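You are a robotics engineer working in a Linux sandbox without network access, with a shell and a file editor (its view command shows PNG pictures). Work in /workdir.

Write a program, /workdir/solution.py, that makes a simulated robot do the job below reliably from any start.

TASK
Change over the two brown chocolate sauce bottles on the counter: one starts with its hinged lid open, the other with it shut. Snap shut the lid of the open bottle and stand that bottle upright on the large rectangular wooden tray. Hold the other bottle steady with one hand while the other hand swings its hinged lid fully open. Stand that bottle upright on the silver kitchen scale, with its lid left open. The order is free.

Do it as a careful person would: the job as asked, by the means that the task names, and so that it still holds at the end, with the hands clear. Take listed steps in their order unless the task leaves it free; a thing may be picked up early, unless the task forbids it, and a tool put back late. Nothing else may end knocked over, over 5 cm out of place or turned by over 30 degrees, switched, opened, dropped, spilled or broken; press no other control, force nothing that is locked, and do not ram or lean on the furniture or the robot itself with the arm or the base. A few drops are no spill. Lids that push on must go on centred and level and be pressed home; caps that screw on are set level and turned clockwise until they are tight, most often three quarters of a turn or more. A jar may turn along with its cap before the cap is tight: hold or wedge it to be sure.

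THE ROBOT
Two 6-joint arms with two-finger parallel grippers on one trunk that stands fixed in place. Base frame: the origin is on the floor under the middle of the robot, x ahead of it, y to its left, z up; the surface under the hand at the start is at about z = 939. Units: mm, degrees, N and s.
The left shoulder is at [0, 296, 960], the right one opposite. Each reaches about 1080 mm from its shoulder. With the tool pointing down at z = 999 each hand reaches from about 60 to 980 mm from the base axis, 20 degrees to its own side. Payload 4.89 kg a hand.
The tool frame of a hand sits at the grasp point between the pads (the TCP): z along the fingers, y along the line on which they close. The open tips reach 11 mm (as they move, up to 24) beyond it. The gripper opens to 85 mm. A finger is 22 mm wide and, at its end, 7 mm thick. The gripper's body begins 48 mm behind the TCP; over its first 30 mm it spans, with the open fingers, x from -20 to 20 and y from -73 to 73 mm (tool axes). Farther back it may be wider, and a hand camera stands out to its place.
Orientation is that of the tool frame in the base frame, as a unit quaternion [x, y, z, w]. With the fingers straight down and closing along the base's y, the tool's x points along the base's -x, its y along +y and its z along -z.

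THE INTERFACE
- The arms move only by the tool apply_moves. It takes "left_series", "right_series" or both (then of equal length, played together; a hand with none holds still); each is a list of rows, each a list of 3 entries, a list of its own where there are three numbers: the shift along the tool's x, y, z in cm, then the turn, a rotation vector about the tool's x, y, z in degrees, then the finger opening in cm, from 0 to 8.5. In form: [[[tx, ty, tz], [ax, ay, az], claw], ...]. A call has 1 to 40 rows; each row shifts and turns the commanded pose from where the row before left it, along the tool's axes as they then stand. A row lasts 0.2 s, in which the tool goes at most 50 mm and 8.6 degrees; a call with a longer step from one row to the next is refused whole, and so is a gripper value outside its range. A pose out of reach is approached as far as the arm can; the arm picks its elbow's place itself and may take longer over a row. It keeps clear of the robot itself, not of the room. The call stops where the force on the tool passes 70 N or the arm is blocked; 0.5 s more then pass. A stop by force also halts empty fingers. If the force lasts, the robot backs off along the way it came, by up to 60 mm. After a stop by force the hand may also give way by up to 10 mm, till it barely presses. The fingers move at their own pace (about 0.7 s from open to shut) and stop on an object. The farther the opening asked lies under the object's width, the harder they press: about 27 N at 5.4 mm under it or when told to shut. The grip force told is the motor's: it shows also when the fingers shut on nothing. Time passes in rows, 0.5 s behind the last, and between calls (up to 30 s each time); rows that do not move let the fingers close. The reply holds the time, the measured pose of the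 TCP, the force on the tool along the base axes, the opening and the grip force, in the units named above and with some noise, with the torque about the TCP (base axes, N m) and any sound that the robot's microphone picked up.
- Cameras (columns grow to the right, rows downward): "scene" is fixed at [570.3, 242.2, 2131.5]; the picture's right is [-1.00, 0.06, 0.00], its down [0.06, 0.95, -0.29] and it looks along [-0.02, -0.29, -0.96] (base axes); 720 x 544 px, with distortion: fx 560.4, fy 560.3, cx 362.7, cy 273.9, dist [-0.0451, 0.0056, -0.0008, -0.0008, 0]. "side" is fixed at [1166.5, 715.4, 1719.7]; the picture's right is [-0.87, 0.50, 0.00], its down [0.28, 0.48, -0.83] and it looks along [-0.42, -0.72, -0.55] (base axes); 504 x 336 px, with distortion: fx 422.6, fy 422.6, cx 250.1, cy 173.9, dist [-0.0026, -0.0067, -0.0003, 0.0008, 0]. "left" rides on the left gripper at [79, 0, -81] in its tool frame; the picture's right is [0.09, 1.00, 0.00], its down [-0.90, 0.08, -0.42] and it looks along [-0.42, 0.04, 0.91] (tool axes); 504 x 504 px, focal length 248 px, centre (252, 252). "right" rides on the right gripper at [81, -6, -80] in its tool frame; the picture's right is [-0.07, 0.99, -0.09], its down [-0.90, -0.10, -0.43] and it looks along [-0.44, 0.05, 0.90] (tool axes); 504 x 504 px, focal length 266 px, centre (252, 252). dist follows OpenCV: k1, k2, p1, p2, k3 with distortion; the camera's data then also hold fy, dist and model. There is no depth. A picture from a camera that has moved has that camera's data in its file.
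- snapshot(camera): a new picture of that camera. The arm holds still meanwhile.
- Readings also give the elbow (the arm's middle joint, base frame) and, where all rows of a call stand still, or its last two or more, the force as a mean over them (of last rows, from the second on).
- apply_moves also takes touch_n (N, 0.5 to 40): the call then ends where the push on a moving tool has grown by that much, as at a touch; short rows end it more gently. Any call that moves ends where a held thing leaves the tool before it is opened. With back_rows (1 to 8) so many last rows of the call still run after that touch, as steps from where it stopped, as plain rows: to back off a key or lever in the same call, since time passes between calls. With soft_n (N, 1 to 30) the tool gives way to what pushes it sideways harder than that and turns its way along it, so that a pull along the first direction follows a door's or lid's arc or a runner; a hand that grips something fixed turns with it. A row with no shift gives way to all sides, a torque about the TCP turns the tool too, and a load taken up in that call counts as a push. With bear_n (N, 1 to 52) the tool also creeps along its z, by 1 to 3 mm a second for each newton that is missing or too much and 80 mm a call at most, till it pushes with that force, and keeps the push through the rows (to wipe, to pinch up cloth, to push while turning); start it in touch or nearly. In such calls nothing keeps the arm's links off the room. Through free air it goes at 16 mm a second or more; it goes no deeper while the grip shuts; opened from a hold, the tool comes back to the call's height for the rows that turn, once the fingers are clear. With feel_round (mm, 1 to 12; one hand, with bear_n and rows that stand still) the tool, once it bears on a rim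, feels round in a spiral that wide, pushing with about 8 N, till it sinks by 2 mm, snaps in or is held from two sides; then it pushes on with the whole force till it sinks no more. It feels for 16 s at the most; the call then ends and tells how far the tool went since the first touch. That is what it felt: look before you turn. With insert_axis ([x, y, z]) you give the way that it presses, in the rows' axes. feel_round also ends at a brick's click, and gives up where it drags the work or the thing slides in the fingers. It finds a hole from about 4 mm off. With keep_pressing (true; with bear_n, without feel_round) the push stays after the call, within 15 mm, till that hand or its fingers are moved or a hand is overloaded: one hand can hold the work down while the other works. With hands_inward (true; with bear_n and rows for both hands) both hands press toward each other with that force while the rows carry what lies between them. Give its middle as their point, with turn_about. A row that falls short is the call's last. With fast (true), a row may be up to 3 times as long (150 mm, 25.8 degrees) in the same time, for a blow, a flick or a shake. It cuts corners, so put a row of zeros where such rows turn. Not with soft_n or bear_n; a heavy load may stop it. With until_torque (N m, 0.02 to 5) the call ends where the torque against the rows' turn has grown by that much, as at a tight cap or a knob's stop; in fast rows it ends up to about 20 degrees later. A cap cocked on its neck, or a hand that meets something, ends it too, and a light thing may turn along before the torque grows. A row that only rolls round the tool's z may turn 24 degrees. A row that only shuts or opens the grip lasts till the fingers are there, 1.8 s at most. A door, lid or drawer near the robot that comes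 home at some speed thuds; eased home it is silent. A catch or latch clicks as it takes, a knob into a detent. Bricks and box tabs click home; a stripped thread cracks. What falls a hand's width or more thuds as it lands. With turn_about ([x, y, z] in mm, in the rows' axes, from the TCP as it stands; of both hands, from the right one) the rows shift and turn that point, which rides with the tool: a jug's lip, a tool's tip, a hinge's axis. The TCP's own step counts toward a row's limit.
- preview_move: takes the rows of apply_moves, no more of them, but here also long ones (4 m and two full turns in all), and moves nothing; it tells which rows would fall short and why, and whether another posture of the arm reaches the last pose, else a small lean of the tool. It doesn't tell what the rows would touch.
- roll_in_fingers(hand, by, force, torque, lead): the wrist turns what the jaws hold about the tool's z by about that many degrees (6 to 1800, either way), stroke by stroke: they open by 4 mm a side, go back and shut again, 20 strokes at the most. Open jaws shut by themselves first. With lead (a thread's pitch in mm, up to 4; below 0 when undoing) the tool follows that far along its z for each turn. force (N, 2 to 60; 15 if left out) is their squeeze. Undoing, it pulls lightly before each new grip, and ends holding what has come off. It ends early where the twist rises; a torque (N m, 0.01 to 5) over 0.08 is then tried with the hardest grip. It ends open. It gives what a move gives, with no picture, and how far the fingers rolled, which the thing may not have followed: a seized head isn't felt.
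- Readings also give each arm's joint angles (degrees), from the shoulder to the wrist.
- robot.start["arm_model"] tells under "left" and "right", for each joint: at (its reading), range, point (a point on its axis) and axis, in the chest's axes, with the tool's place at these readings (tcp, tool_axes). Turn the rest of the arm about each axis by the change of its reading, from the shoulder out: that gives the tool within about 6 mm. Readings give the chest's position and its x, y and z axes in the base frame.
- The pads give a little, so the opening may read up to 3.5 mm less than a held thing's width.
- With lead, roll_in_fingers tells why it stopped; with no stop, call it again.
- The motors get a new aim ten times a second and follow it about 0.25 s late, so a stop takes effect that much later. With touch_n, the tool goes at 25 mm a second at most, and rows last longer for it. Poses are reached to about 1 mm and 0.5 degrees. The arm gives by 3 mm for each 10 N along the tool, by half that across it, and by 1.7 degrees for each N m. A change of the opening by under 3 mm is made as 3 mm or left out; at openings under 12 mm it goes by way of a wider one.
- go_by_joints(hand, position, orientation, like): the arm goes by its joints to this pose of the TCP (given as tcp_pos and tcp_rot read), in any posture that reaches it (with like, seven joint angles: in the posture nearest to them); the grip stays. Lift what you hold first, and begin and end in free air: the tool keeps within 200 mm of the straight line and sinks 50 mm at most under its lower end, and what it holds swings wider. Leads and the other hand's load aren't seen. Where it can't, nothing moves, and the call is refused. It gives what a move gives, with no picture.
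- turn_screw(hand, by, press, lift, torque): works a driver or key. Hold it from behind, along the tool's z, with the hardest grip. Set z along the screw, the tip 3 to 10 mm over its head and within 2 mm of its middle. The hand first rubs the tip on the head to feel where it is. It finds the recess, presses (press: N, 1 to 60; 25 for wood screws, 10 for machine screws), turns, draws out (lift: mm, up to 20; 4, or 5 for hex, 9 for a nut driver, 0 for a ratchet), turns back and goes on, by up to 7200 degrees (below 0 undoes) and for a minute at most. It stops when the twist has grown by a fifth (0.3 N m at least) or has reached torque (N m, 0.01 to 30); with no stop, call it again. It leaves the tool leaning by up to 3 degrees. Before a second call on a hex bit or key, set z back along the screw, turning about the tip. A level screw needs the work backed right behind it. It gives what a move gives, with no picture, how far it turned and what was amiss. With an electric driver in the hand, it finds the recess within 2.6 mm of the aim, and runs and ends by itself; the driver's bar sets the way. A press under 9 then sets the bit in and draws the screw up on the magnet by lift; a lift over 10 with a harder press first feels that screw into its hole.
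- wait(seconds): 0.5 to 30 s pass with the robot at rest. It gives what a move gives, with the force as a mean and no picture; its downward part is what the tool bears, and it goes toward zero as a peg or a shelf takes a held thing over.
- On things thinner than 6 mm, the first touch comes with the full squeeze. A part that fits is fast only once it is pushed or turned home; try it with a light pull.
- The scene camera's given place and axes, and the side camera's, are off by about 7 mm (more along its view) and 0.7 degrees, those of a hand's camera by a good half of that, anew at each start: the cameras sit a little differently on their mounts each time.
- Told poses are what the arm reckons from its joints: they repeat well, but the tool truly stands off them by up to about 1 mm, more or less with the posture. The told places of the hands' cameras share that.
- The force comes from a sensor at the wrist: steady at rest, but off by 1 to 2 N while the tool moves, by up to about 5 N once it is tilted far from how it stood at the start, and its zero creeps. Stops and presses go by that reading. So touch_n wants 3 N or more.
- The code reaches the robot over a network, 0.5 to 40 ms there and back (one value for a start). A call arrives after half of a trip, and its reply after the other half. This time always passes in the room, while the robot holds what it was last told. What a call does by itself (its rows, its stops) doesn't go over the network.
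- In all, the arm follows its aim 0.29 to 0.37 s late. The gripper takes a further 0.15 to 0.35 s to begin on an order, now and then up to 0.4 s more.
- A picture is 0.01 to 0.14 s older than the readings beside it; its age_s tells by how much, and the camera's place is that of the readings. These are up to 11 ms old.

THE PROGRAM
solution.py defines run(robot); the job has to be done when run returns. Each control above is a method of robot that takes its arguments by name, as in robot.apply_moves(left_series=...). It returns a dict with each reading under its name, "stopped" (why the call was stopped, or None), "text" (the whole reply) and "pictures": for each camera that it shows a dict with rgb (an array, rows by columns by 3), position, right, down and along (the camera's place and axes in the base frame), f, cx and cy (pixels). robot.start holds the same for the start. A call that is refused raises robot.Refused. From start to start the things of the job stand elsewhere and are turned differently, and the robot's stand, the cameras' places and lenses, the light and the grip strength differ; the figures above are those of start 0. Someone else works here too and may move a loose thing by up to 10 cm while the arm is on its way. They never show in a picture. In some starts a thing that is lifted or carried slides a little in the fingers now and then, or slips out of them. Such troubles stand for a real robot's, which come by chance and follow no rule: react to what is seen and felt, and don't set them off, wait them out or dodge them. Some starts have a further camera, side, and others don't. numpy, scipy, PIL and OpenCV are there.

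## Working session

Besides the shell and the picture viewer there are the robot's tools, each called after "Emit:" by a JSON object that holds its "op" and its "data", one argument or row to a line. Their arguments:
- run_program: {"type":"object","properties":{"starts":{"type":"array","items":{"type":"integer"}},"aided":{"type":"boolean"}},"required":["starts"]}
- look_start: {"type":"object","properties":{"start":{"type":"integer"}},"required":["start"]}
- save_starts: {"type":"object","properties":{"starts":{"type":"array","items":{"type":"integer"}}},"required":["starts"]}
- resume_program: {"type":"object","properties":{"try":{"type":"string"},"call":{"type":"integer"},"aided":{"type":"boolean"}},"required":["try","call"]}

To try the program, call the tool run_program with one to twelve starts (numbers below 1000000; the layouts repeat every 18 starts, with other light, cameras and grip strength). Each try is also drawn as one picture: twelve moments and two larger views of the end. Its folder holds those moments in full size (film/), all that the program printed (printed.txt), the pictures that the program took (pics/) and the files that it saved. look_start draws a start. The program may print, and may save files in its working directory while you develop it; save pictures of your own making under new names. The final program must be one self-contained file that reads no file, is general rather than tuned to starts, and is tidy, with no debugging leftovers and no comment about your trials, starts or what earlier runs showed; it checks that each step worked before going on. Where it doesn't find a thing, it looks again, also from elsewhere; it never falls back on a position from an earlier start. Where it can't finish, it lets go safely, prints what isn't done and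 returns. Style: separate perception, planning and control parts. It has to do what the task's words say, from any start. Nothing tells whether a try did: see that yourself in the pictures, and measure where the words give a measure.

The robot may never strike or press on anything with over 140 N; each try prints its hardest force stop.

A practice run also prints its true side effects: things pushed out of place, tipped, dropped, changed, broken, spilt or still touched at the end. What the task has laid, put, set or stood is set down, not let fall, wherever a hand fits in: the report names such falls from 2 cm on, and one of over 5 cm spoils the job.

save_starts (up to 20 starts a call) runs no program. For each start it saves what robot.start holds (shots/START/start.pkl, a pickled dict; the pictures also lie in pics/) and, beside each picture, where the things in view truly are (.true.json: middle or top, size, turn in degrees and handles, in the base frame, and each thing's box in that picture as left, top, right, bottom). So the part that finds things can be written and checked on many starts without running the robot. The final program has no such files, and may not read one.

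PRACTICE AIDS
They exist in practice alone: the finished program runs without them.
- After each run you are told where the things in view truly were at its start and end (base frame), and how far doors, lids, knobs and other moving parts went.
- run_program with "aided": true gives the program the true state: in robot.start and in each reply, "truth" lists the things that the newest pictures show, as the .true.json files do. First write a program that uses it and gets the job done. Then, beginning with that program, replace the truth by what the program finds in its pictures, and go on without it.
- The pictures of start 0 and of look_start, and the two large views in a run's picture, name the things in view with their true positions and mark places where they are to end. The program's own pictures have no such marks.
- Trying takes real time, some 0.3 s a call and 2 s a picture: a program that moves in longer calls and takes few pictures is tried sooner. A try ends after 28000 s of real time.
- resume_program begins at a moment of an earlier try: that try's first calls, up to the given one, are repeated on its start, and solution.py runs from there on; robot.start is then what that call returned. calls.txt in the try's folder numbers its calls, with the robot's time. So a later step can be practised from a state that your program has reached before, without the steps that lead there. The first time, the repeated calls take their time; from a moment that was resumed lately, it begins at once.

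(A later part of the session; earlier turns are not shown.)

```bash
cd /workdir && cat src/c_eyes.py src/d_plan.py
```

```text
@dataclass
class Scene:
    counter_z: float = ROUGH_COUNTER_Z
    counter: Rectangle = None
    tray: Rectangle = None
    scale: Rectangle = None
    clutter: np.ndarray = None

    @property
    def pan(self):
        return self.scale.centre + heading(self.scale.yaw) * PAN_OFFSET + UP * (self.counter_z + SCALE_TOP)

    def grounded(self, points):
        """The points, each moved to the height of the surface there."""
        rise = TRAY_FLOOR * (self.tray.depth_of(points) > 0) + SCALE_TOP * (self.scale.depth_of(points) > 0)
        return points * [1, 1, 0] + UP * np.asarray(self.counter_z + rise)[..., None]


class Eyes:
    """Takes pictures and keeps what they told about the scene and about the cameras' own mounts."""

    HAND_MOUNT_SPREAD = np.array([4.0, 4.0, 7.0, 0.4, 0.4, 0.4])

    def __init__(self, robot, robot_spheres):
        self.robot, self.robot_spheres = robot, robot_spheres
        self.fixed_cameras = [camera for camera in ("scene", "side") if camera in robot.start["pictures"]]
        self.scene, self.mounts = Scene(), {}
        self.counter_colours = {camera: [] for camera in (*self.fixed_cameras, *HANDS)}

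    def picture(self, camera):
        hidden = [self.robot_spheres(hand)[:9] if hand == camera else self.robot_spheres(hand) + [0, 0, 0, 8.0]
                  for hand in HANDS]
        data = self.robot.snapshot(camera=camera)["pictures"][camera]
        return Picture(data, self.scene.counter_z, self.mounts.get(camera, np.zeros(6)), np.vstack(hidden),
                       self.counter_colours[camera])

    def view(self, picture, others=()):
        view = BottleView(picture, self.scene.tray, self.scene.counter_z)
        for other in others:
            view.leave_out(other)
        return view

    def read_scene(self, picture):
        """Take over what an overview shows of the counter, tray and scale; tells whether all are known now."""
        scene, z = self.scene, self.scene.counter_z
        scene.counter = scene.counter or find_counter(picture, z)
        scene.tray = find_tray(picture, z) or scene.tray
        scene.scale = scene.tray and find_scale(picture, z, scene.tray) or scene.scale
        return bool(scene.counter and scene.scale)

    def spot_bottles(self, picture, size):
        """What looks like standing bottles in an overview, the likeliest first."""
        scene, view, bottles = self.scene, self.view(picture), []
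        feet = scene.grounded(Grid((380.0, -520.0), (1100.0, 520.0), 7.0).points)
        for _ in range(4):
            bottle = find_standing([view], feet, size)
            votes, area = agreement([view], bottle)
            score = votes / max(area, 100.0) + standing_places([view], bottle.foot[None, None])[0, 0]
            if score > 0.3 and scene.counter.depth_of(bottle.foot) > -20.0:
                bottles.append((score - (bottle.foot[1] / 600.0) ** 2, bottle))
            view.leave_out(bottle)
        return [bottle for _, bottle in sorted(bottles, key=lambda found: -found[0])][:2]

    def read_clutter(self, picture, bottles):
        scene, z = self.scene, self.scene.counter_z
        known = (scene.tray.depth_of(ROOM.points) > 0) | (scene.scale.depth_of(ROOM.points) > 0)
        for bottle in bottles:
            known |= picture.plan(silhouette(picture, bottle), ROOM, z) > 0
        strange = find_clutter(picture, z) & (scene.counter.depth_of(ROOM.points) > 35.0)
        scene.clutter = opened(strange & (ROOM.distance_to(known) > 35.0), 5)

    def study(self, hand, views, rough):
        """Find a bottle, and with it how the hand's camera really sits, from views that differ in turn and tilt."""
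        feet = self.scene.grounded(Grid.around(rough.foot, 140.0, 5.0).points)
        found = []
        for trial in look_alikes(views, find_standing(views, feet, rough.size)):
            bottle, mount = refine(views, trial, [20, 20, 10, 0, 0, 20, 20, 0.02], self.HAND_MOUNT_SPREAD,
                                   (12.0, 12.0, 8.0, 8.0, 6.0, 4.0, 3.0, 2.5, 2.5))
            remount(views, mount)
            found.append((fit_score(views, bottle), bottle, mount))
            remount(views, np.zeros(6))
        score, bottle, mount = max(found, key=lambda option: option[0])
        if score < 0.0:
            return None
        self.mounts[hand] = mount
        self.scene.counter_z += (bottle.foot - self.scene.grounded(bottle.foot))[2] / len(self.mounts)
        return bottle

    def align(self, picture, spotted, exact):
        """Correct the fixed camera's place by where it shows bottles whose true places are known."""
        error = np.mean([b.at(120.0) - a.at(120.0) for a, b in zip(spotted, exact)], axis=0)
        self.mounts["scene"] = picture.mount + np.append(error @ picture.axes, np.zeros(3))

    def find_near(self, views, expected, reach):
        """The upright bottle within `reach` of where it's expected, if the views show one clearly."""
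        feet = self.scene.grounded(Grid.around(expected.foot, reach, 5.0).points)
        found = []
        for trial in (expected, *look_alikes(views, find_standing(views, feet, expected.size))):
            bottle, _ = refine(views, trial, [10, 10, 1.5, 0, 0, 15, 15, 0])
            found.append((fit_score(views, bottle) + 12.0 * (trial is expected), bottle))
        score, bottle = max(found, key=lambda option: option[0])
        return bottle if np.isfinite(score) else None


# ======================================================================================================
# Planning: the arms' reach and clearance, grasps, lid strokes, and where to work and to set down
# ======================================================================================================

WIDE_OPEN = 85.0
TRAVEL_HEIGHT = 250.0      # above what a bottle stands on: clears a lid that stands straight up
CLUTTER_HEIGHT = 160.0     # taken for all that isn't part of the job
CARRY_GAP = 14.0           # between a carried bottle and what it passes over
TIP_EDGE = np.array([-11.0, 0.0, 24.0])  # the upper edge of the shut fingertips, in tool axes
HOLD_PITCH, SHUT_PITCH, PRY_PITCH = 42.0, 40.0, 20.0


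@dataclass(frozen=True, eq=False)
class Pose:
    """A pose of the tool with the fingers closing level; `position` may hold many places at once."""
    position: np.ndarray
    azimuth: float
    pitch: float = 90.0

    @property
    def axes(self):
        return tool_axes(self.azimuth, self.pitch)

    def moved(self, shift):
        return replace(self, position=self.position + shift)

    def backed(self, distance):
        return self.moved(-distance * self.axes[:, 2])

    def raised_to(self, z):
        return replace(self, position=np.maximum(self.position, [-np.inf, -np.inf, z]))

    def toward(self, other, share):
        return Pose(self.position + share * (other.position - self.position),
                    self.azimuth + share * (other.azimuth - self.azimuth),
                    self.pitch + share * (other.pitch - self.pitch))


@dataclass(frozen=True)
class Grasp:
    """A way to hold an upright bottle; the azimuth counts from the bottle's front."""
    azimuth: float
    pitch: float
    height: float
    short_of_axis: float
    width: float
    opening: float

    def pose(self, foot, front, size):
        azimuth = front + self.azimuth
        return Pose(foot + size * (UP * self.height - heading(azimuth) * self.short_of_axis), azimuth, self.pitch)

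    @property
    def run_up(self):
        return 75.0 if self.height < CAP_BOTTOM else 55.0


def cap_grasp(azimuth, pitch=90.0):
    return Grasp(azimuth, pitch, 172.0, 0.0, 2 * CAP_RADIUS, 66.0)


def body_grasp(azimuth):
    return Grasp(azimuth, HOLD_PITCH, 91.0, 12.0, BODY_DEPTH, WIDE_OPEN)


SHIFTING_GRASPS = ([(cap_grasp(a), 0.0) for a in (0.0, 180.0)] + [(body_grasp(a), 100.0) for a in (90.0, -90.0)]
                   + [(cap_grasp(a, 70.0), 150.0) for a in (0.0, 180.0)])  # each with its cost


class ArmModel:
    """One arm in the posture that it starts in: elbow up, wrist not flipped."""

    def __init__(self, hand, start):
        model, chest_axes = start["arm_model"][hand], np.array(start["chest axes"])
        points = start["chest position"] + np.array(model["point"] + [model["tcp"]]) @ chest_axes
        axes = np.array(model["axis"]) @ chest_axes
        self.side, self.base = SIDE[hand], points[0]
        self.limits = np.delete(np.array(model["range"]), 2, axis=0)
        self.upper_arm = np.linalg.norm(np.cross(points[3] - points[1], axes[1]))
        self.forearm = np.linalg.norm(np.cross(points[4] - points[3], axes[1]))
        self.forearm_offset, self.wrist_offset = (points[[4, 5]] - points[0]) @ axes[1]
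        self.wrist_link = abs((points[6] - points[5]) @ axes[5])
        self.tool_length = abs((points[7] - points[5]) @ axes[6])

    def swing(self, pose):
        """The azimuth of the plane in which the arm bends."""
        reach = pose.backed(self.tool_length).position - self.base
        span = np.maximum(level_distance(reach, 0.0), abs(self.wrist_offset) + 1.0)
        return azimuth_of(reach) - np.degrees(np.arcsin(self.wrist_offset / span))

    def unwound(self, pose):
        """The same pose, its azimuth counted so that the last joint is within half a turn of its middle."""
        swing = float(self.swing(pose))
        return replace(pose, azimuth=swing + wrap(pose.azimuth - swing))

    def posture(self, pose):
        """Whether the pose is well within the joints' ranges, and the places of the elbow and wrist."""
        tool, swing = pose.axes, self.swing(pose)
        ahead, left = heading(swing), heading(swing + 90.0)
        link = np.cross(tool[:, 2], left)
        link /= np.maximum(np.linalg.norm(link, axis=-1, keepdims=True), 1e-6)
        wrist = pose.backed(self.tool_length).position - self.wrist_link * link
        out, high = np.sum((wrist - self.base) * ahead, axis=-1), (wrist - self.base)[..., 2]
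        a, b = self.upper_arm, self.forearm
        bend = np.arccos(np.clip((out ** 2 + high ** 2 - a * a - b * b) / (2 * a * b), -1.0, 1.0))
        lean = np.arctan2(out, high) - np.arctan2(b * np.sin(bend), a + b * np.cos(bend))
        nod = lean + bend + np.arctan2(link[..., 2], np.sum(link * ahead, axis=-1))
        sway = np.arccos(np.clip(-self.side * left @ tool[:, 2], -1.0, 1.0))
        roll = self.side * np.arctan2(-link @ tool[:, 1], -link @ tool[:, 0])
        joints = np.degrees(np.stack([-self.side * np.radians(swing), lean, bend, nod, sway, roll], axis=-1))
        margin = np.array([5.0, 5.0, 14.0, 5.0, 12.0, 8.0])
        fine = np.all((joints > self.limits[:, 0] + margin) & (joints < self.limits[:, 1] - margin), axis=-1)
        elbow = (self.base + self.forearm_offset * left
                 + a * (np.sin(lean)[..., None] * ahead + np.cos(lean)[..., None] * UP))
        return fine & (joints[..., 4] > 22.0) & (out > 120.0), elbow, wrist, left

    def reaches(self, *poses):
        return np.all(np.broadcast_arrays(*(self.posture(pose)[0] for pose in poses)), axis=0)

    def spheres(self, pose, opening=WIDE_OPEN):
        """Spheres (x, y, z, radius) that cover the fingers (the first eight), hand, camera, wrist and forearm."""
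        half = opening / 2
        finger = [(half + 3, 14 - 0.15 * opening, 15), (half + 7, -6 - 0.15 * opening, 17),
                  (half + 20, -42, 22), (36 + 0.2 * opening, -68, 25)]
        hand = np.array([(0, sign * y, z, r) for y, z, r in finger for sign in (-1, 1)]
                        + [(0, 0, -72, 30), (0, 0, -110, 44), (0, 0, -150, 44), (0, 0, -195, 46), (0, 0, -242, 52),
                           (0, 0, -275, 46), (50, 0, -95, 14), (84, 0, -88, 21)], float)
        centres = list(np.moveaxis(pose.position[..., None, :] + hand[:, :3] @ pose.axes.T, -2, 0))
        _, elbow, wrist, left = self.posture(pose)
        across = (self.forearm_offset - self.wrist_offset) * left
        centres += [wrist + share * across for share in (0.0, 0.5, 1.0, 1.25)]
        centres += [elbow + share * (wrist + across - elbow) for share in (0.8, 0.6, 0.4, 0.2, 0.0)]
        radii = np.concatenate([hand[:, 3], [62, 48, 55, 50], [48, 48, 50, 56, 70]])
        centres = np.stack(centres, axis=-2)
        return np.concatenate([centres, np.broadcast_to(radii[:, None], (*centres.shape[:-1], 1))], axis=-1)


def gap_between(spheres, others):
    distance = np.linalg.norm(spheres[..., :, None, :3] - others[..., None, :, :3], axis=-1)
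    return (distance - spheres[..., :, None, 3] - others[..., None, :, 3]).min(axis=(-2, -1))


class Obstacles:
    """What stands on the counter, as flat-topped outlines of a few heights."""

    def __init__(self, scene, bottles):
        self.counter_z = scene.counter_z
        in_tray = scene.tray.depth_of(ROOM.points)
        outlines = [(scene.scale.depth_of(ROOM.points) > -8.0, SCALE_TOP + 3.0), (in_tray > 0.0, TRAY_FLOOR),
                    ((in_tray > -8.0) & (in_tray < TRAY_WALL + 8.0), TRAY_RIM), (scene.clutter, CLUTTER_HEIGHT)]
        for bottle in bottles:
            for part in (~ON_LID, ON_LID):
                points = bottle.place(CORNERS, ON_LID)[part]
                mask = np.zeros(ROOM.shape, np.uint8)
                cells = np.rint((points[:, :2] - ROOM.low) / ROOM.cell)[:, ::-1]
                cv2.fillConvexPoly(mask, cv2.convexHull(np.int32(cells)), 1)
                outlines.append((mask > 0, points[:, 2].max() - self.counter_z))
        self.levels = [(ROOM.distance_to(mask), self.counter_z + height) for mask, height in outlines]

    def clearance(self, spheres):
        gaps = [np.hypot(ROOM.read(distance, spheres), np.maximum(spheres[..., 2] - top, 0.0))
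                for distance, top in self.levels]
        return (np.min(gaps + [spheres[..., 2] - self.counter_z], axis=0) - spheres[..., 3]).min(axis=-1)

    def room_around(self, feet):
        """The level distance from a bottle's foot to the nearest thing that rises above that foot."""
        return np.min([np.where(feet[..., 2] < top - 4.0, ROOM.read(distance, feet), 1e4)
                       for distance, top in self.levels], axis=0)


def shortfall(value, wanted):
    return np.maximum(wanted - value, 0.0)


def crowding(clearance):
    """A cost that grows slowly as a clearance gets small, and steeply once it is almost gone."""
    return 3.0 * shortfall(clearance, 35.0) + 100.0 * shortfall(clearance, 10.0)


def tip_pose(foot, push, pitch, ahead, height, size=1.0):
    """Shut fingers pointing along `push`, their upper edge `ahead` of a bottle's axis and `height` over its foot."""
    edge = foot + size * (heading(push) * ahead + UP * height)
    return Pose(edge - tool_axes(push, pitch) @ TIP_EDGE, push, pitch)


@dataclass(frozen=True, eq=False)
class WorkPlan:
    """Where a bottle is to stand for the work on its lid, and who takes it there with which grasp, if anyone."""
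    foot: np.ndarray
    front: float
    holder: str
    hold: Grasp
    mover: str = None
    grasp: Grasp = None


def work_cost(arms, obstacles, holder, hold, feet, front, size, stroke):
    """The cost of holding a bottle at each of these places, while the other hand does `stroke` on its lid."""
    pose = hold.pose(feet, front, size)
    poses = (pose, pose.backed(hold.run_up), pose.backed(hold.run_up).raised_to(feet[0, 2] + TRAVEL_HEIGHT))
    holding = arms[holder].spheres(pose)
    fine = arms[holder].reaches(*poses)
    gap = np.min([obstacles.clearance(arms[holder].spheres(p)) for p in poses], axis=0)
    if stroke is not None:
        arm = arms[OTHER[holder]]
        push, pitch = (front + 180.0, PRY_PITCH) if stroke == "open" else (front, SHUT_PITCH)
        for ahead, height in ((-85.0, TRAVEL_HEIGHT), (-85.0, 158.0), (-20.0, 158.0), (45.0, 190.0)):
            tip = tip_pose(feet, push, pitch, ahead, height, size)
            spheres = arm.spheres(tip, 0.0)
            fine = fine & arm.reaches(tip)
            gap = np.min([gap, obstacles.clearance(spheres), gap_between(spheres[:, 8:], holding[:, 8:])], axis=0)
    slant = abs(wrap(pose.azimuth + 45.0 * SIDE[holder]))
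    return np.where(fine, crowding(gap) + 2.0 * slant + 20.0 * shortfall(30.0, slant) * (stroke is not None), np.inf)


def shift_cost(arm, obstacles, grasp, bottle, feet, front):
    """The cost of taking a bottle in a straight line to each of these places."""
    take, put = grasp.pose(bottle.foot, bottle.front, bottle.size), grasp.pose(feet, front, bottle.size)
    poses = [take, take.backed(grasp.run_up), put, put.backed(grasp.run_up)]
    if not arm.reaches(*poses[:2]):
        return np.full(len(feet), np.inf)
    cost = sum(crowding(obstacles.clearance(arm.spheres(pose, grasp.opening))) for pose in poses) / 2
    shares = np.linspace(0.0, 1.0, 12)[:, None, None]
    room = obstacles.room_around(bottle.foot + shares * (feet - bottle.foot)).min(axis=0)
    cost = cost + 200.0 * (room < min(60.0, obstacles.room_around(bottle.foot)) - 3.0)
    cost = cost + 0.1 * level_distance(bottle.foot, arm.base) + 0.5 * level_distance(feet, bottle.foot)
    return np.where(arm.reaches(*poses), cost, np.inf)


def plan_work(arms, scene, obstacles, bottle, holder, stroke):
    """The best way to get a bottle into the holder's hand, with room for `stroke` ("open", "shut" or None)."""
    options = []
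    for side in (90.0, -90.0):
        hold = body_grasp(side)
        cost = work_cost(arms, obstacles, holder, hold, bottle.foot[None], bottle.front, bottle.size, stroke)[0]
        options.append((cost, WorkPlan(bottle.foot, bottle.front, holder, hold)))
    feet = Grid((420.0, -420.0), (860.0, 421.0), 15.0).points.reshape(-1, 3) + UP * scene.counter_z
    room, inland = obstacles.room_around(feet), scene.counter.depth_of(feet)
    free = (room > 55.0) & (inland > 65.0)
    feet, tight = feet[free], (2.0 * shortfall(room, 95.0) + 1.5 * shortfall(inland, 140.0))[free]
    hold = body_grasp(SIDE[holder] * (90.0 if stroke == "open" else -90.0))
    for slant in (20.0, 32.0, 45.0, 58.0, 70.0) if len(feet) else ():
        front = wrap(-SIDE[holder] * slant - hold.azimuth)
        working = tight + work_cost(arms, obstacles, holder, hold, feet, front, bottle.size, stroke)
        for mover in HANDS:
            for grasp, extra in SHIFTING_GRASPS:
                cost = working + extra + shift_cost(arms[mover], obstacles, grasp, bottle, feet, front)
                best = np.argmin(cost)
                options.append((cost[best] + 15.0 * (mover != holder),
                                WorkPlan(feet[best], front, holder, hold, mover, grasp)))
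    cost, plan = min(options, key=lambda option: option[0])
    return plan if cost < 2000.0 else None


def plan_setdown(arms, hands, scene, obstacles, goal, size):
    """The best hand, place for the bottle's foot and azimuth of the holding hand, on the "tray" or the "scale"."""
    if goal == "scale":
        feet, off_centre = scene.pan[None], 0.0
    else:
        feet = Grid.around(scene.tray.centre, 240.0, 8.0).points.reshape(-1, 3) + UP * (scene.counter_z + TRAY_FLOOR)
        feet = feet[scene.tray.depth_of(feet) > TRAY_WALL + BODY_WIDTH / 2 + 10.0]
        off_centre = 0.3 * level_distance(feet, scene.tray.centre) + 6.0 * shortfall(scene.tray.depth_of(feet), 100.0)
    options = []
    for hand in hands:
        for azimuth in np.arange(-100.0, 101.0, 10.0):
            hold = body_grasp(0.0)
            pose = hold.pose(feet, azimuth, size)
            poses = (pose, pose.backed(hold.run_up), pose.moved(UP * (TRAY_RIM + CARRY_GAP - TRAY_FLOOR)))
            gap = np.min([obstacles.clearance(arms[hand].spheres(p)) for p in poses], axis=0)
            cost = (off_centre + crowding(gap) + 0.5 * np.abs(wrap(azimuth - azimuth_of(feet - arms[hand].base)))
                    + 0.2 * level_distance(feet, arms[hand].base) + 1e4 * (obstacles.room_around(feet) < 37.0))
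            cost = np.where(arms[hand].reaches(*poses), cost, np.inf)
            options.append((cost.min(), hand, feet[np.argmin(cost)], azimuth))
    cost, *plan = min(options, key=lambda option: option[0])
    return plan if cost < 2500.0 else None


def carry_height(arm, obstacles, take, put, start, end):
    """The lowest height of the foot at which a bottle and the hand that holds it get from start to end."""
    take, put = arm.unwound(take), arm.unwound(put)
    shares = np.linspace(0.0, 1.0, 25)
    room = min(50.0, obstacles.room_around(start) - 4.0, obstacles.room_around(end) - 4.0)
    lowest = max(start[2], end[2])
    for top in sorted({lowest} | {top for _, top in obstacles.levels if top > lowest}):
        feet = (start + shares[:, None] * (end - start)) * [1, 1, 0] + UP * top
        z = top + CARRY_GAP
        poses = [take.moved(UP * (z - start[2])).toward(put.moved(UP * (z - end[2])), share) for share in shares]
        gaps = [obstacles.clearance(arm.spheres(pose, BODY_DEPTH)) for pose in poses]
        if obstacles.room_around(feet).min() > max(room, 20.0) and min(gaps) >= min(12.0, gaps[0], gaps[-1]):
            break
    return z


def view_pose(arm, foot, azimuth, height, pitch=90.0):
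    """A reachable pose, as near as may be to the one asked for, that shows a bottle to the hand's camera."""
    outward = float(azimuth_of(foot - arm.base))
    for change in np.arange(0.0, 61.0, 5.0):
        tilted = max(pitch - change, 40.0)
        for share in (1.0, 0.75, 0.5) if change < 40.0 else (0.25, 0.0):
            turned = outward + share * wrap(azimuth - outward)
            back = (height - 130.0) * np.tan(np.radians(0.8 * (90.0 - tilted)))
            pose = Pose(foot + UP * height - heading(turned) * back, turned, tilted)
            if arm.reaches(pose):
                return pose
    return None


def rest_pose(hand, counter_z):
    return Pose(np.array([330.0, SIDE[hand] * 330.0, counter_z + 330.0]), 0.0)
```

```bash
cd /workdir && cat src/e_arms.py src/f_job.py; cat dev/trace.py dev/build.sh dev/lib.py
```

```text
# ======================================================================================================
# Control: moving the arms
# ======================================================================================================

class Trouble(Exception):
    """A step didn't work as planned; the job looks afresh and tries again."""


class Arms:
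    """Takes the hands through poses, and keeps their latest readings."""

    ROW_SHIFT, ROW_TURN, ROWS_PER_CALL = 40.0, 8.0, 40

    def __init__(self, robot):
        self.robot, self.reading = robot, robot.start
        self.models = {hand: ArmModel(hand, robot.start) for hand in HANDS}
        self.opening = {hand: min(self.width(hand), WIDE_OPEN) for hand in HANDS}
        self.aim = {hand: self.measured(hand) for hand in HANDS}

    def measured(self, hand):
        return (np.array(self.reading[f"{hand}_tcp_pos"], float),
                Rotation.from_quat(self.reading[f"{hand}_tcp_rot"]).as_matrix())

    def pose(self, hand, aimed=False):
        position, axes = self.aim[hand] if aimed else self.measured(hand)
        azimuth = float(azimuth_of(axes[:, 1])) - 90.0
        pitch = np.degrees(np.arctan2(-axes[2, 2], axes[:, 2] @ heading(azimuth)))
        return self.models[hand].unwound(Pose(position, azimuth, pitch))

    def width(self, hand):
        return self.reading[f"{hand}_grip_width"]

    def force(self, hand):
        return np.array(self.reading[f"{hand}_ft_force"], float)

    def spheres(self, hand):
        return self.models[hand].spheres(self.pose(hand), self.width(hand))

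    def heard(self, sound):
        return sound in self.reading["text"].lower()

    def move(self, hand, poses, step=ROW_SHIFT, opening=None, loaded=False):
        """Go through the poses. A `loaded` hand presses on something, and goes on from its aim, not its place."""
        if opening is not None:
            self.opening[hand] = opening
        if self._play({hand: self._rows(hand, poses, step, loaded)}):
            raise Trouble(f"the {hand} arm was {self.reading['stopped']}")
        if not loaded and np.linalg.norm(self.measured(hand)[0] - poses[-1].position) > 10.0:
            raise Trouble(f"the {hand} arm fell short of its aim")

    def move_both(self, poses):
        if self._play({hand: self._rows(hand, poses[hand], self.ROW_SHIFT, False) for hand in HANDS}):
            raise Trouble(f"the arms were {self.reading['stopped']}")

    def feel(self, hand, poses, force, step, loaded=False):
        """Go through the poses till the push on the tool has grown by `force`; tells whether it did."""
        return self._play({hand: self._rows(hand, poses, step, loaded)}, touch_n=force)

    def grip(self, hand, opening):
        self.opening[hand] = opening
        self.settle(hand)

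    def settle(self, hand):
        self._play({hand: [self._still(hand)] * 3})

    def _still(self, hand):
        return [[0.0, 0.0, 0.0], [0.0, 0.0, 0.0], self.opening[hand] / 10.0]

    def _rows(self, hand, poses, step, loaded):
        if not loaded:
            self.aim[hand] = self.measured(hand)
        (position, axes), last, rows = self.aim[hand], self.pose(hand, aimed=True), []
        for pose in map(self.models[hand].unwound, poses):
            angle = np.hypot(pose.azimuth - last.azimuth, pose.pitch - last.pitch)
            count = int(max(np.linalg.norm(pose.position - last.position) / step, angle / self.ROW_TURN)) + 1
            for index in range(1, count + 1):
                target = last.toward(pose, index / count)
                twist = Rotation.from_matrix(axes.T @ target.axes).as_rotvec(degrees=True)
                twist *= min(1.0, 8.5 / max(np.linalg.norm(twist), 1e-9))
                shift = axes.T @ (target.position - position)
                rows.append([(shift / 10.0).tolist(), twist.tolist(), self.opening[hand] / 10.0])
                position, axes = target.position, axes @ Rotation.from_rotvec(twist, degrees=True).as_matrix()
            last = pose
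        self.aim[hand] = position, axes
        return rows

    def _play(self, rows, **options):
        """Send rows for one or both hands; tells whether the robot stopped early."""
        count = max(map(len, rows.values()))
        rows = {hand: series + [self._still(hand)] * (count - len(series)) for hand, series in rows.items()}
        for first in range(0, count, self.ROWS_PER_CALL):
            series = {f"{hand}_series": rows[hand][first:first + self.ROWS_PER_CALL] for hand in rows}
            try:
                self.reading = self.robot.apply_moves(**series, **options)
            except self.robot.Refused as refusal:
                raise Trouble(f"a move was refused ({refusal})") from refusal
            if self.reading["stopped"]:
                self.aim.update({hand: self.measured(hand) for hand in rows})
                return True
        return False


# ======================================================================================================
# Control: the job
# ======================================================================================================

@dataclass(eq=False)
class Task:
    bottle: Bottle
    stroke: str
    goal: str
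    lid_done: bool = False
    done: bool = False

    @property
    def lid_looks_right(self):
        return self.bottle.lid < 6.0 if self.stroke == "shut" else self.bottle.lid > LID_OPEN - 10.0


class Job:
    ATTEMPTS = 4

    def __init__(self, robot):
        self.arms = Arms(robot)
        self.eyes = Eyes(robot, self.arms.spheres)
        self.scene, self.models = self.eyes.scene, self.arms.models
        self.tasks = []

    def do(self):
        self.survey()
        for task in self.tasks:
            for _ in range(self.ATTEMPTS):
                try:
                    self.advance(task)
                except Trouble as trouble:
                    print(f"Looking again, because {trouble}.")
                    self.let_go()
                if task.done:
                    break
        self.rest()

    def advance(self, task):
        """Look at a bottle and do what is left to do with it."""
        self.look_over()
        self.locate(task)
        task.lid_done = task.lid_done and task.lid_looks_right
        task.done = task.lid_done and self.at_goal(task)
        if task.done:
            return
        obstacles = self.obstacles(task)
        setdown = plan_setdown(self.models, HANDS, self.scene, obstacles, task.goal, task.bottle.size)
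        plan = setdown and plan_work(self.models, self.scene, obstacles, task.bottle, setdown[0],
                                     None if task.lid_done else task.stroke)
        if not plan:
            raise Trouble(f"no clear way to the {task.goal} was found")
        if plan.mover:
            self.take(plan.mover, task, plan.grasp)
            self.carry(plan.mover, task, plan.grasp, plan.foot, plan.front)
            if plan.mover != plan.holder:
                self.rest()
        self.take(plan.holder, task, plan.hold)
        if not task.lid_done:
            self.work_lid(OTHER[plan.holder], task)
        self.deliver(plan.holder, task, plan.hold)

    def at_goal(self, task):
        if task.goal == "scale":
            return level_distance(task.bottle.foot, self.scene.pan) < 28.0
        return self.scene.tray.depth_of(task.bottle.foot) > TRAY_WALL + BODY_WIDTH / 2

    def others(self, task):
        return [other.bottle for other in self.tasks if other is not task]

    def obstacles(self, task):
        return Obstacles(self.scene, self.others(task))

    # ---- getting about

    def route(self, hand, target):
        """Up, across above everything on the counter, and down to the target."""
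        z, model = self.scene.counter_z + TRAVEL_HEIGHT, self.models[hand]
        return [high for high in (self.arms.pose(hand).raised_to(z), target.raised_to(z))
                if model.reaches(high)] + [target]

    def travel(self, hand, target, opening=WIDE_OPEN):
        self.arms.move(hand, self.route(hand, target), opening=opening)

    def rest(self):
        self.arms.move_both({hand: self.route(hand, rest_pose(hand, self.scene.counter_z)) for hand in HANDS})

    def let_go(self):
        for hand in HANDS:
            pose = self.arms.pose(hand)
            if pose.position[2] < self.scene.counter_z + 215.0:
                self.arms.grip(hand, 70.0 if pose.pitch > 60 else WIDE_OPEN)
                self.arms.move(hand, [pose.backed(60.0)], step=15.0)

    # ---- looking

    def survey(self):
        """Find everything, look closely at each bottle with the hand on its side, and set up the two tasks."""
        self.rest()
        picture = self.eyes.picture("scene")
        if not self.eyes.read_scene(picture):
            raise Trouble("the tray and the scale weren't both found")
        spotted = sorted(self.eyes.spot_bottles(picture, 1.0), key=lambda bottle: -bottle.foot[1])
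        if len(spotted) < 2:
            raise Trouble("two bottles weren't found")
        bottles = list(spotted)
        for index, hand in enumerate(HANDS):
            views = self.views(hand, bottles[index], [bottles[1 - index]],
                               ((0.0, 250.0, 50.0), (-65.0, 265.0, 75.0), (65.0, 245.0, 80.0)))
            bottles[index] = self.eyes.study(hand, views, bottles[index])
            if bottles[index] is None:
                raise Trouble("a bottle wasn't seen clearly")
            self.rest()
        self.eyes.align(picture, spotted, bottles)
        shut, wide = sorted(bottles, key=lambda bottle: bottle.lid)
        self.tasks = [Task(wide, "shut", "tray"), Task(shut, "open", "scale")]

    def views(self, hand, bottle, others, stations):
        """Views of a bottle from stations: the azimuth from the arm's own direction, the height and the pitch."""
        model, views = self.models[hand], []
        for azimuth, height, pitch in stations:
            pose = view_pose(model, bottle.foot, azimuth_of(bottle.foot - model.base) + azimuth, height, pitch)
            if pose is None:
                raise Trouble("a bottle is out of reach")
            self.travel(hand, pose)
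            views.append(self.eyes.view(self.eyes.picture(hand), others))
        return views

    def look_over(self):
        """With the arms drawn back, see where everything stands now."""
        self.rest()
        picture = self.eyes.picture("scene")
        self.eyes.read_scene(picture)
        spotted = self.eyes.spot_bottles(picture, self.tasks[0].bottle.size)
        self.eyes.read_clutter(picture, spotted)
        if len(spotted) == 2:
            order = min((spotted, spotted[::-1]), key=lambda order: sum(
                min(level_distance(task.bottle.foot, bottle.foot), 150.0) for task, bottle in zip(self.tasks, order)))
            for task, bottle in zip(self.tasks, order):
                if level_distance(task.bottle.foot, bottle.foot) > 15.0:
                    task.bottle = bottle

    def locate(self, task):
        hand = min(HANDS, key=lambda hand: level_distance(task.bottle.foot, self.models[hand].base))
        views = self.views(hand, task.bottle, self.others(task), ((-25.0, 250.0, 55.0), (25.0, 250.0, 75.0)))
        bottle = self.eyes.find_near(views, task.bottle, 130.0)
        if bottle is None:
            raise Trouble("a bottle wasn't seen clearly")
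        task.bottle = bottle
        self.rest()

    # ---- handling a bottle

    def take(self, hand, task, grasp):
        """Grip a bottle, after a last look at it from close by."""
        bottle = task.bottle
        self.travel(hand, grasp.pose(bottle.foot, bottle.front, bottle.size).backed(grasp.run_up), grasp.opening)
        seen = self.eyes.find_near([self.eyes.view(self.eyes.picture(hand), self.others(task))], bottle, 40.0)
        if seen is None or level_distance(seen.foot, bottle.foot) > 15.0 or abs(wrap(seen.front - bottle.front)) > 15.0:
            raise Trouble("the bottle no longer stands as it did")
        task.bottle = bottle = replace(bottle, foot=self.scene.grounded(seen.foot))
        pose = grasp.pose(bottle.foot, bottle.front, bottle.size)
        self.arms.move(hand, [pose.backed(grasp.run_up - 10.0), pose], step=14.0)
        self.arms.grip(hand, 0.0)
        self.check_hold(hand, grasp)

    def check_hold(self, hand, grasp):
        if abs(self.arms.width(hand) - grasp.width) > 7.0:
            raise Trouble(f"the {hand} hand doesn't hold the bottle as it should")

    def carry(self, hand, task, grasp, foot, front):
        """Carry the held bottle to a place, stand it there by feel, let go and draw back."""
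        arms, bottle = self.arms, task.bottle
        take, put = grasp.pose(bottle.foot, bottle.front, bottle.size), grasp.pose(foot, front, bottle.size)
        z = carry_height(self.models[hand], self.obstacles(task), take, put, bottle.foot, foot)
        arms.move(hand, [take.moved(UP * (z - bottle.foot[2]))], step=15.0)
        self.check_hold(hand, grasp)
        arms.move(hand, [put.moved(UP * (z - foot[2]))], step=30.0)
        self.check_hold(hand, grasp)
        task.bottle = replace(bottle, foot=foot, axes=turn(2, front))
        if not arms.feel(hand, [put.moved(-6.0 * UP)], force=6.0, step=3.0):
            raise Trouble("nothing was felt under the bottle")
        arms.grip(hand, grasp.opening)
        arms.move(hand, [arms.pose(hand).backed(grasp.run_up)], step=15.0)

    def deliver(self, hand, task, hold):
        setdown = plan_setdown(self.models, [hand], self.scene, self.obstacles(task), task.goal, task.bottle.size)
        if not setdown:
            raise Trouble(f"no clear way to the {task.goal} was found")
        _, foot, azimuth = setdown
        self.carry(hand, task, hold, foot, azimuth - hold.azimuth)

    # ---- working a lid

    def work_lid(self, hand, task):
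        """Open or shut the lid of the bottle that the other hand holds, till it both feels and looks done."""
        for _ in range(3):
            felt = (self.swing_open if task.stroke == "open" else self.snap_shut)(hand, task.bottle)
            push = self.arms.pose(hand).azimuth
            self.travel(hand, view_pose(self.models[hand], task.bottle.foot, push, 250.0, 45.0))
            view = self.eyes.view(self.eyes.picture(hand), self.others(task))
            expected = replace(task.bottle, lid=LID_OPEN if task.stroke == "open" else 0.0)
            seen = self.eyes.find_near([view], expected, 10.0)
            task.bottle = expected
            task.lid_done = felt
            if task.lid_done:
                self.travel(hand, rest_pose(hand, self.scene.counter_z))
                return
        raise Trouble(f"the lid didn't {task.stroke}")

    def swing_open(self, hand, bottle):
        """Thumb the lid open: lean on the cap, slide up under the tab, and push the lid over to its stop."""
        arms, push = self.arms, bottle.front + 180.0

        def tip(ahead, height):
            return tip_pose(bottle.foot, push, PRY_PITCH, ahead, height, bottle.size)

        self.travel(hand, tip(-45.0, 161.0), opening=0.0)
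        arms.move(hand, [tip(-26.0, 161.0)], step=10.0)
        arms.settle(hand)
        free, ahead = arms.force(hand), -CAP_RADIUS
        for _ in range(5):
            arms.move(hand, [tip(ahead, 161.0)], step=3.0, loaded=True)
            arms.settle(hand)
            lean = (free - arms.force(hand)) @ heading(push)
            if lean > 3.0:
                break
            ahead += min(2.5, (4.0 - lean) / 1.2)
        arms.move(hand, [tip(ahead, 167.0), tip(ahead + 1.5, 174.0), tip(ahead + 5.0, 184.0)], step=2.0, loaded=True)
        arms.move(hand, [tip(-3.0, 191.0), tip(10.0, 196.0), tip(28.0, 196.0)], step=4.0, loaded=True)
        at_stop = arms.feel(hand, [tip(48.0, 192.0)], force=4.0, step=1.0, loaded=True)
        arms.move(hand, [arms.pose(hand).moved(20.0 * UP - 12.0 * heading(push))], step=8.0)
        return at_stop

    def snap_shut(self, hand, bottle):
        """Lift the lid from behind, fold it over the cap and press its front down till it clicks."""
        arms, push = self.arms, bottle.front

        def tip(ahead, height):
            return tip_pose(bottle.foot, push, SHUT_PITCH, ahead, height, bottle.size)

        self.travel(hand, tip(-78.0, 160.0), opening=0.0)
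        arms.move(hand, [tip(-50.0, 160.0)], step=10.0)
        arms.move(hand, [tip(-44.0, 176.0), tip(-34.0, 192.0), tip(-24.0, 199.0), tip(22.0, 200.0)], step=4.0,
                  loaded=True)
        pressed = arms.feel(hand, [tip(22.0, 178.0)], force=20.0, step=1.5, loaded=True)
        if not arms.heard("click"):
            pressed = arms.feel(hand, [tip(22.0, 168.0)], force=25.0, step=1.0, loaded=True)
        arms.move(hand, [tip(22.0, 215.0)], step=8.0, loaded=True)
        return pressed


def run(robot):
    job = Job(robot)
    try:
        job.do()
    except Trouble as trouble:
        print(f"Stopped, because {trouble}.")
    for task in job.tasks:
        if not task.done:
            print(f"Not done: {task.stroke} a bottle's lid and stand it on the {task.goal}.")


# ---- development overlay
import pickle as _pk, time as _time, traceback as _tb
np.set_printoptions(precision=1, suppress=True, linewidth=200)
_L = []; _SH = []; _G = {'truth': None}
def _log(*a): _L.append(' '.join(str(x) for x in a))
def _true():
    out = []
    T = _G['truth'] or []
    for b in T:
        if b['name'] == 'chocolate sauce bottle':
            l = [t for t in T if 'flip lid' in t['name'] and np.linalg.norm(np.subtract(t['pivot'], b['centre'])) < 92]
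            out.append((b, l[0] if l else None))
    return out
def _fmt(x):
    if isinstance(x, Bottle):
        s = f'B({x.foot} f{x.front:.0f} l{x.lid:.0f} s{x.size:.3f}' + ('' if x.upright else f' axis{x.axes[:,2]}')
        T = _true()
        if T:
            b, l = min(T, key=lambda t: level_distance(t[0]['centre'], x.at(83)))
            s += f" ERR{x.at(83.2) - b['centre']} top{x.at(166.3)[2]-b['foot_top_z'][1]:.1f} yaw{wrap(x.front - b['yaw'] + 90):.0f} tilt{b['tilt']}" + (f" truelid{l['now']}" if l else '')
        return s + ')'
    if isinstance(x, WorkPlan): return f'Plan({x.foot} f{x.front:.0f} {x.holder} {x.hold.azimuth} mover {x.mover} {x.grasp and (x.grasp.azimuth, x.grasp.pitch)})'
    if isinstance(x, Rectangle): return f'R({x.centre[:2]} {x.yaw:.0f} {x.size[0]:.0f})' + str([(t['name'][-4:], t.get('centre', t.get('top'))[:2], t['yaw']) for t in _G['truth'] or [] if t['name'] == ('wooden tray' if x.size[0] > 300 else 'kitchen scale pan')])
    if isinstance(x, (list, tuple)): return '[' + ', '.join(map(_fmt, x)) + ']'
    if isinstance(x, (float, np.floating)): return f'{x:.2f}'
    return str(x)
def _wrap(owner, name, enter=False):
    f = owner[name] if isinstance(owner, dict) else getattr(owner, name, None)
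    if f is None: return
    def g(*a, **k):
        if enter: _log('==', name, *[x for x in a if isinstance(x, str)], *[x.stroke for x in a if isinstance(x, Task)]); _G['step'] = name
        t = _time.process_time(); r = f(*a, **k)
        if not enter: _log('  ', name, '->', _fmt(r), f'{_time.process_time() - t:.1f}s')
        return r
    if isinstance(owner, dict): owner[name] = g
    else: setattr(owner, name, g)
for _n in ('survey', 'advance', 'look_over', 'locate', 'take', 'carry', 'swing_open', 'snap_shut', 'let_go', 'deliver', 'stand_up', 'set_down'): _wrap(Job, _n, True)
for _n in ('spot_bottles', 'study', 'find_near', 'in_hand', 'lid_angle'): _wrap(Eyes, _n)
for _n in ('plan_work', 'plan_setdown', 'carry_height', 'find_tray', 'find_scale', 'plan_righting'):
    if _n in globals(): _wrap(globals(), _n)
class _Spy:
    def __init__(s, r): s.r = r; s.start = r.start; s.Refused = r.Refused; s.n = 0; s.last = r.start
    def __getattr__(s, name):
        def call(**k):
            r = getattr(s.r, name)(**k); s.n += 1
            if name == 'snapshot':
                _G['truth'] = r.get('truth'); j = _G.get('job')
                _SH.append(dict(cam=k['camera'], pic=r['pictures'][k['camera']], truth=r.get('truth'), step=_G.get('step'), n=s.n, mounts=dict(j.eyes.mounts), z=j.scene.counter_z, counter=j.scene.counter and vars(j.scene.counter), tray=j.scene.tray and vars(j.scene.tray), scale=j.scene.scale and vars(j.scene.scale), read={a: b for a, b in s.last.items() if a not in ('pictures', 'truth')}))
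                _log(f'   #{s.n} snap{len(_SH) - 1}', k['camera'], [(b['centre'], b['yaw'], b['tilt'], l and l['now']) for b, l in _true()] if _G['truth'] else '')
            else:
                s.last = r
                extra = [x for x in r['text'].split('\n') if not x.startswith(('left_', 'right_', 'chest', 'time', 'left joints', 'right joints'))]
                for h in HANDS:
                    if h + '_series' in k or k.get('hand') == h:
                        _log(f"   #{s.n} t{r['time']} {h[0]} {r[h + '_tcp_pos']} F{r[h + '_ft_force']} w{r[h + '_grip_width']} g{r[h + '_gripper_force']}", ' | '.join(extra).replace("the force on the tool changed by as much as was asked; the commanded pose now lies on the row's line, as far along as the tool got", 'TOUCH'))
            return r
        return call
_run = run; _init = Job.__init__; _print = print
def _i(s, r): _G['job'] = s; _init(s, r)
Job.__init__ = _i
def print(*a): _log('!!', *a); _print(*a)
def run(robot):
    try: _run(_Spy(robot))
    except Exception: print(_tb.format_exc())
    finally:
        open('log.txt', 'w').write('\n'.join(_L).replace('.0,', ',').replace('.0]', ']') + '\n')
        _pk.dump(dict(start={k: v for k, v in robot.start.items() if k != 'pictures'}, shots=[dict(s, pic=dict(s['pic'], rgb=None)) for s in _SH]), open('shots.pkl', 'wb'))
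#!/bin/bash
cd /workdir; if [ "$1" = final ]; then cat src/[a-f]*.py > solution.py; else cat src/[a-f]*.py dev/trace.py $@ > solution.py; fi; python3 -c "import solution" && wc -l solution.py
import pickle,sys,time,glob,os,json
sys.path.insert(0,'/workdir/dev')
from mont import mont
exec(''.join(open(f).read() for f in sorted(glob.glob('/workdir/src/[a-f]*.py'))))
np.set_printoptions(precision=1,suppress=True,linewidth=200)
def pose_of(r,h):
    A=Rotation.from_quat(r[h+'_tcp_rot']).as_matrix()
    az=float(azimuth_of(A[:,1]))-90; p=np.degrees(np.arctan2(-A[2,2],A[:,2]@heading(az)))
    return Pose(np.array(r[h+'_tcp_pos']),az,p)
def draw(rgb,view,b,mount=None,size=400,layer=False,margin=25):
    p=view.picture; old=p.mount
    if mount is not None: p.mount=mount
    px,hulls=outlines(p,b); p.mount=old
    c=(px.min(0)+px.max(0))/2; r=(px.max(0)-px.min(0)).max()/2+margin; k=size/2/r
    M=np.float32([[k,0,size/2-k*c[0]],[0,k,size/2-k*c[1]]])
    src=(255*(rgb[...,::-1]/255.)**0.6).astype(np.uint8)
    if layer: src=np.uint8(255*np.dstack([view.likeness]*3))
    src[view.seen<0.5,0]=160
    im=cv2.warpAffine(src,M,(size,size),flags=cv2.INTER_CUBIC)
    for h in hulls: cv2.polylines(im,[np.int32(16*(px[h]*k+M[:,2]))],True,(0,255,0),1,cv2.LINE_AA,4)
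    return im
class Run:
    def __init__(s,name):
        s.dir='/workdir/runs/%03d_start%s'%(int(name.split('_')[0]),name.split('_')[1]) if name[0].isdigit() else name; s.name=s.dir.split('/')[-1].replace('start','').lstrip('0')
        d=pickle.load(open(s.dir+'/shots.pkl','rb')); s.start,s.shots=d['start'],d['shots']
        s.files=sorted([f for f in glob.glob(s.dir+'/pics/*.png') if '/000_' not in f[-16:]],key=lambda f:int(os.path.basename(f).split('_')[0]))[-len(s.shots):]
        s.models={h:ArmModel(h,s.start) for h in HANDS}
    def rgb(s,k): return cv2.imread(s.files[k])[...,::-1].copy()
    def eyes(s,k):
        sh=s.shots[k]
        class R: pass
        r=R(); r.start=dict(pictures={'scene':0,'side':0}); r.snapshot=lambda camera: dict(pictures={camera:dict(sh['pic'],rgb=s.rgb(k))})
        e=Eyes(r,lambda h: s.models[h].spheres(pose_of(sh['read'],h),sh['read'][h+'_grip_width']))
        e.mounts=dict(sh['mounts']); e.scene.counter_z=sh['z']
        e.scene.tray=sh['tray'] and Rectangle(**sh['tray']); e.scene.scale=sh['scale'] and Rectangle(**sh['scale'])
        e.scene.counter=sh.get('counter') and Rectangle(**sh['counter'])
        if not hasattr(s,'cc'):
            s.cc={}
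            for j,x in enumerate(s.shots):
                if len(s.cc.setdefault(x['cam'],[]))<5: s.cc[x['cam']]+=(lambda q:(q.picture(x['cam']),q.counter_colours[x['cam']][-1:])[1])(s.eyes(j))
        e.counter_colours.update({c:list(v) for c,v in s.cc.items()})
        return e
    def picture(s,k): return s.eyes(k).picture(s.shots[k]['cam'])
    def true(s,k):
        T=s.shots[k]['truth'] or []; out=[]
        for b in T:
            if b['name']=='chocolate sauce bottle':
                l=[t for t in T if 'flip lid' in t['name'] and np.linalg.norm(np.subtract(t['pivot'],b['centre']))<92]
                out.append(Bottle(np.array(b['centre'])-UP*83.2,turn(2,b['yaw']-90),l[0]['now'] if l else 0.))
        return out
```

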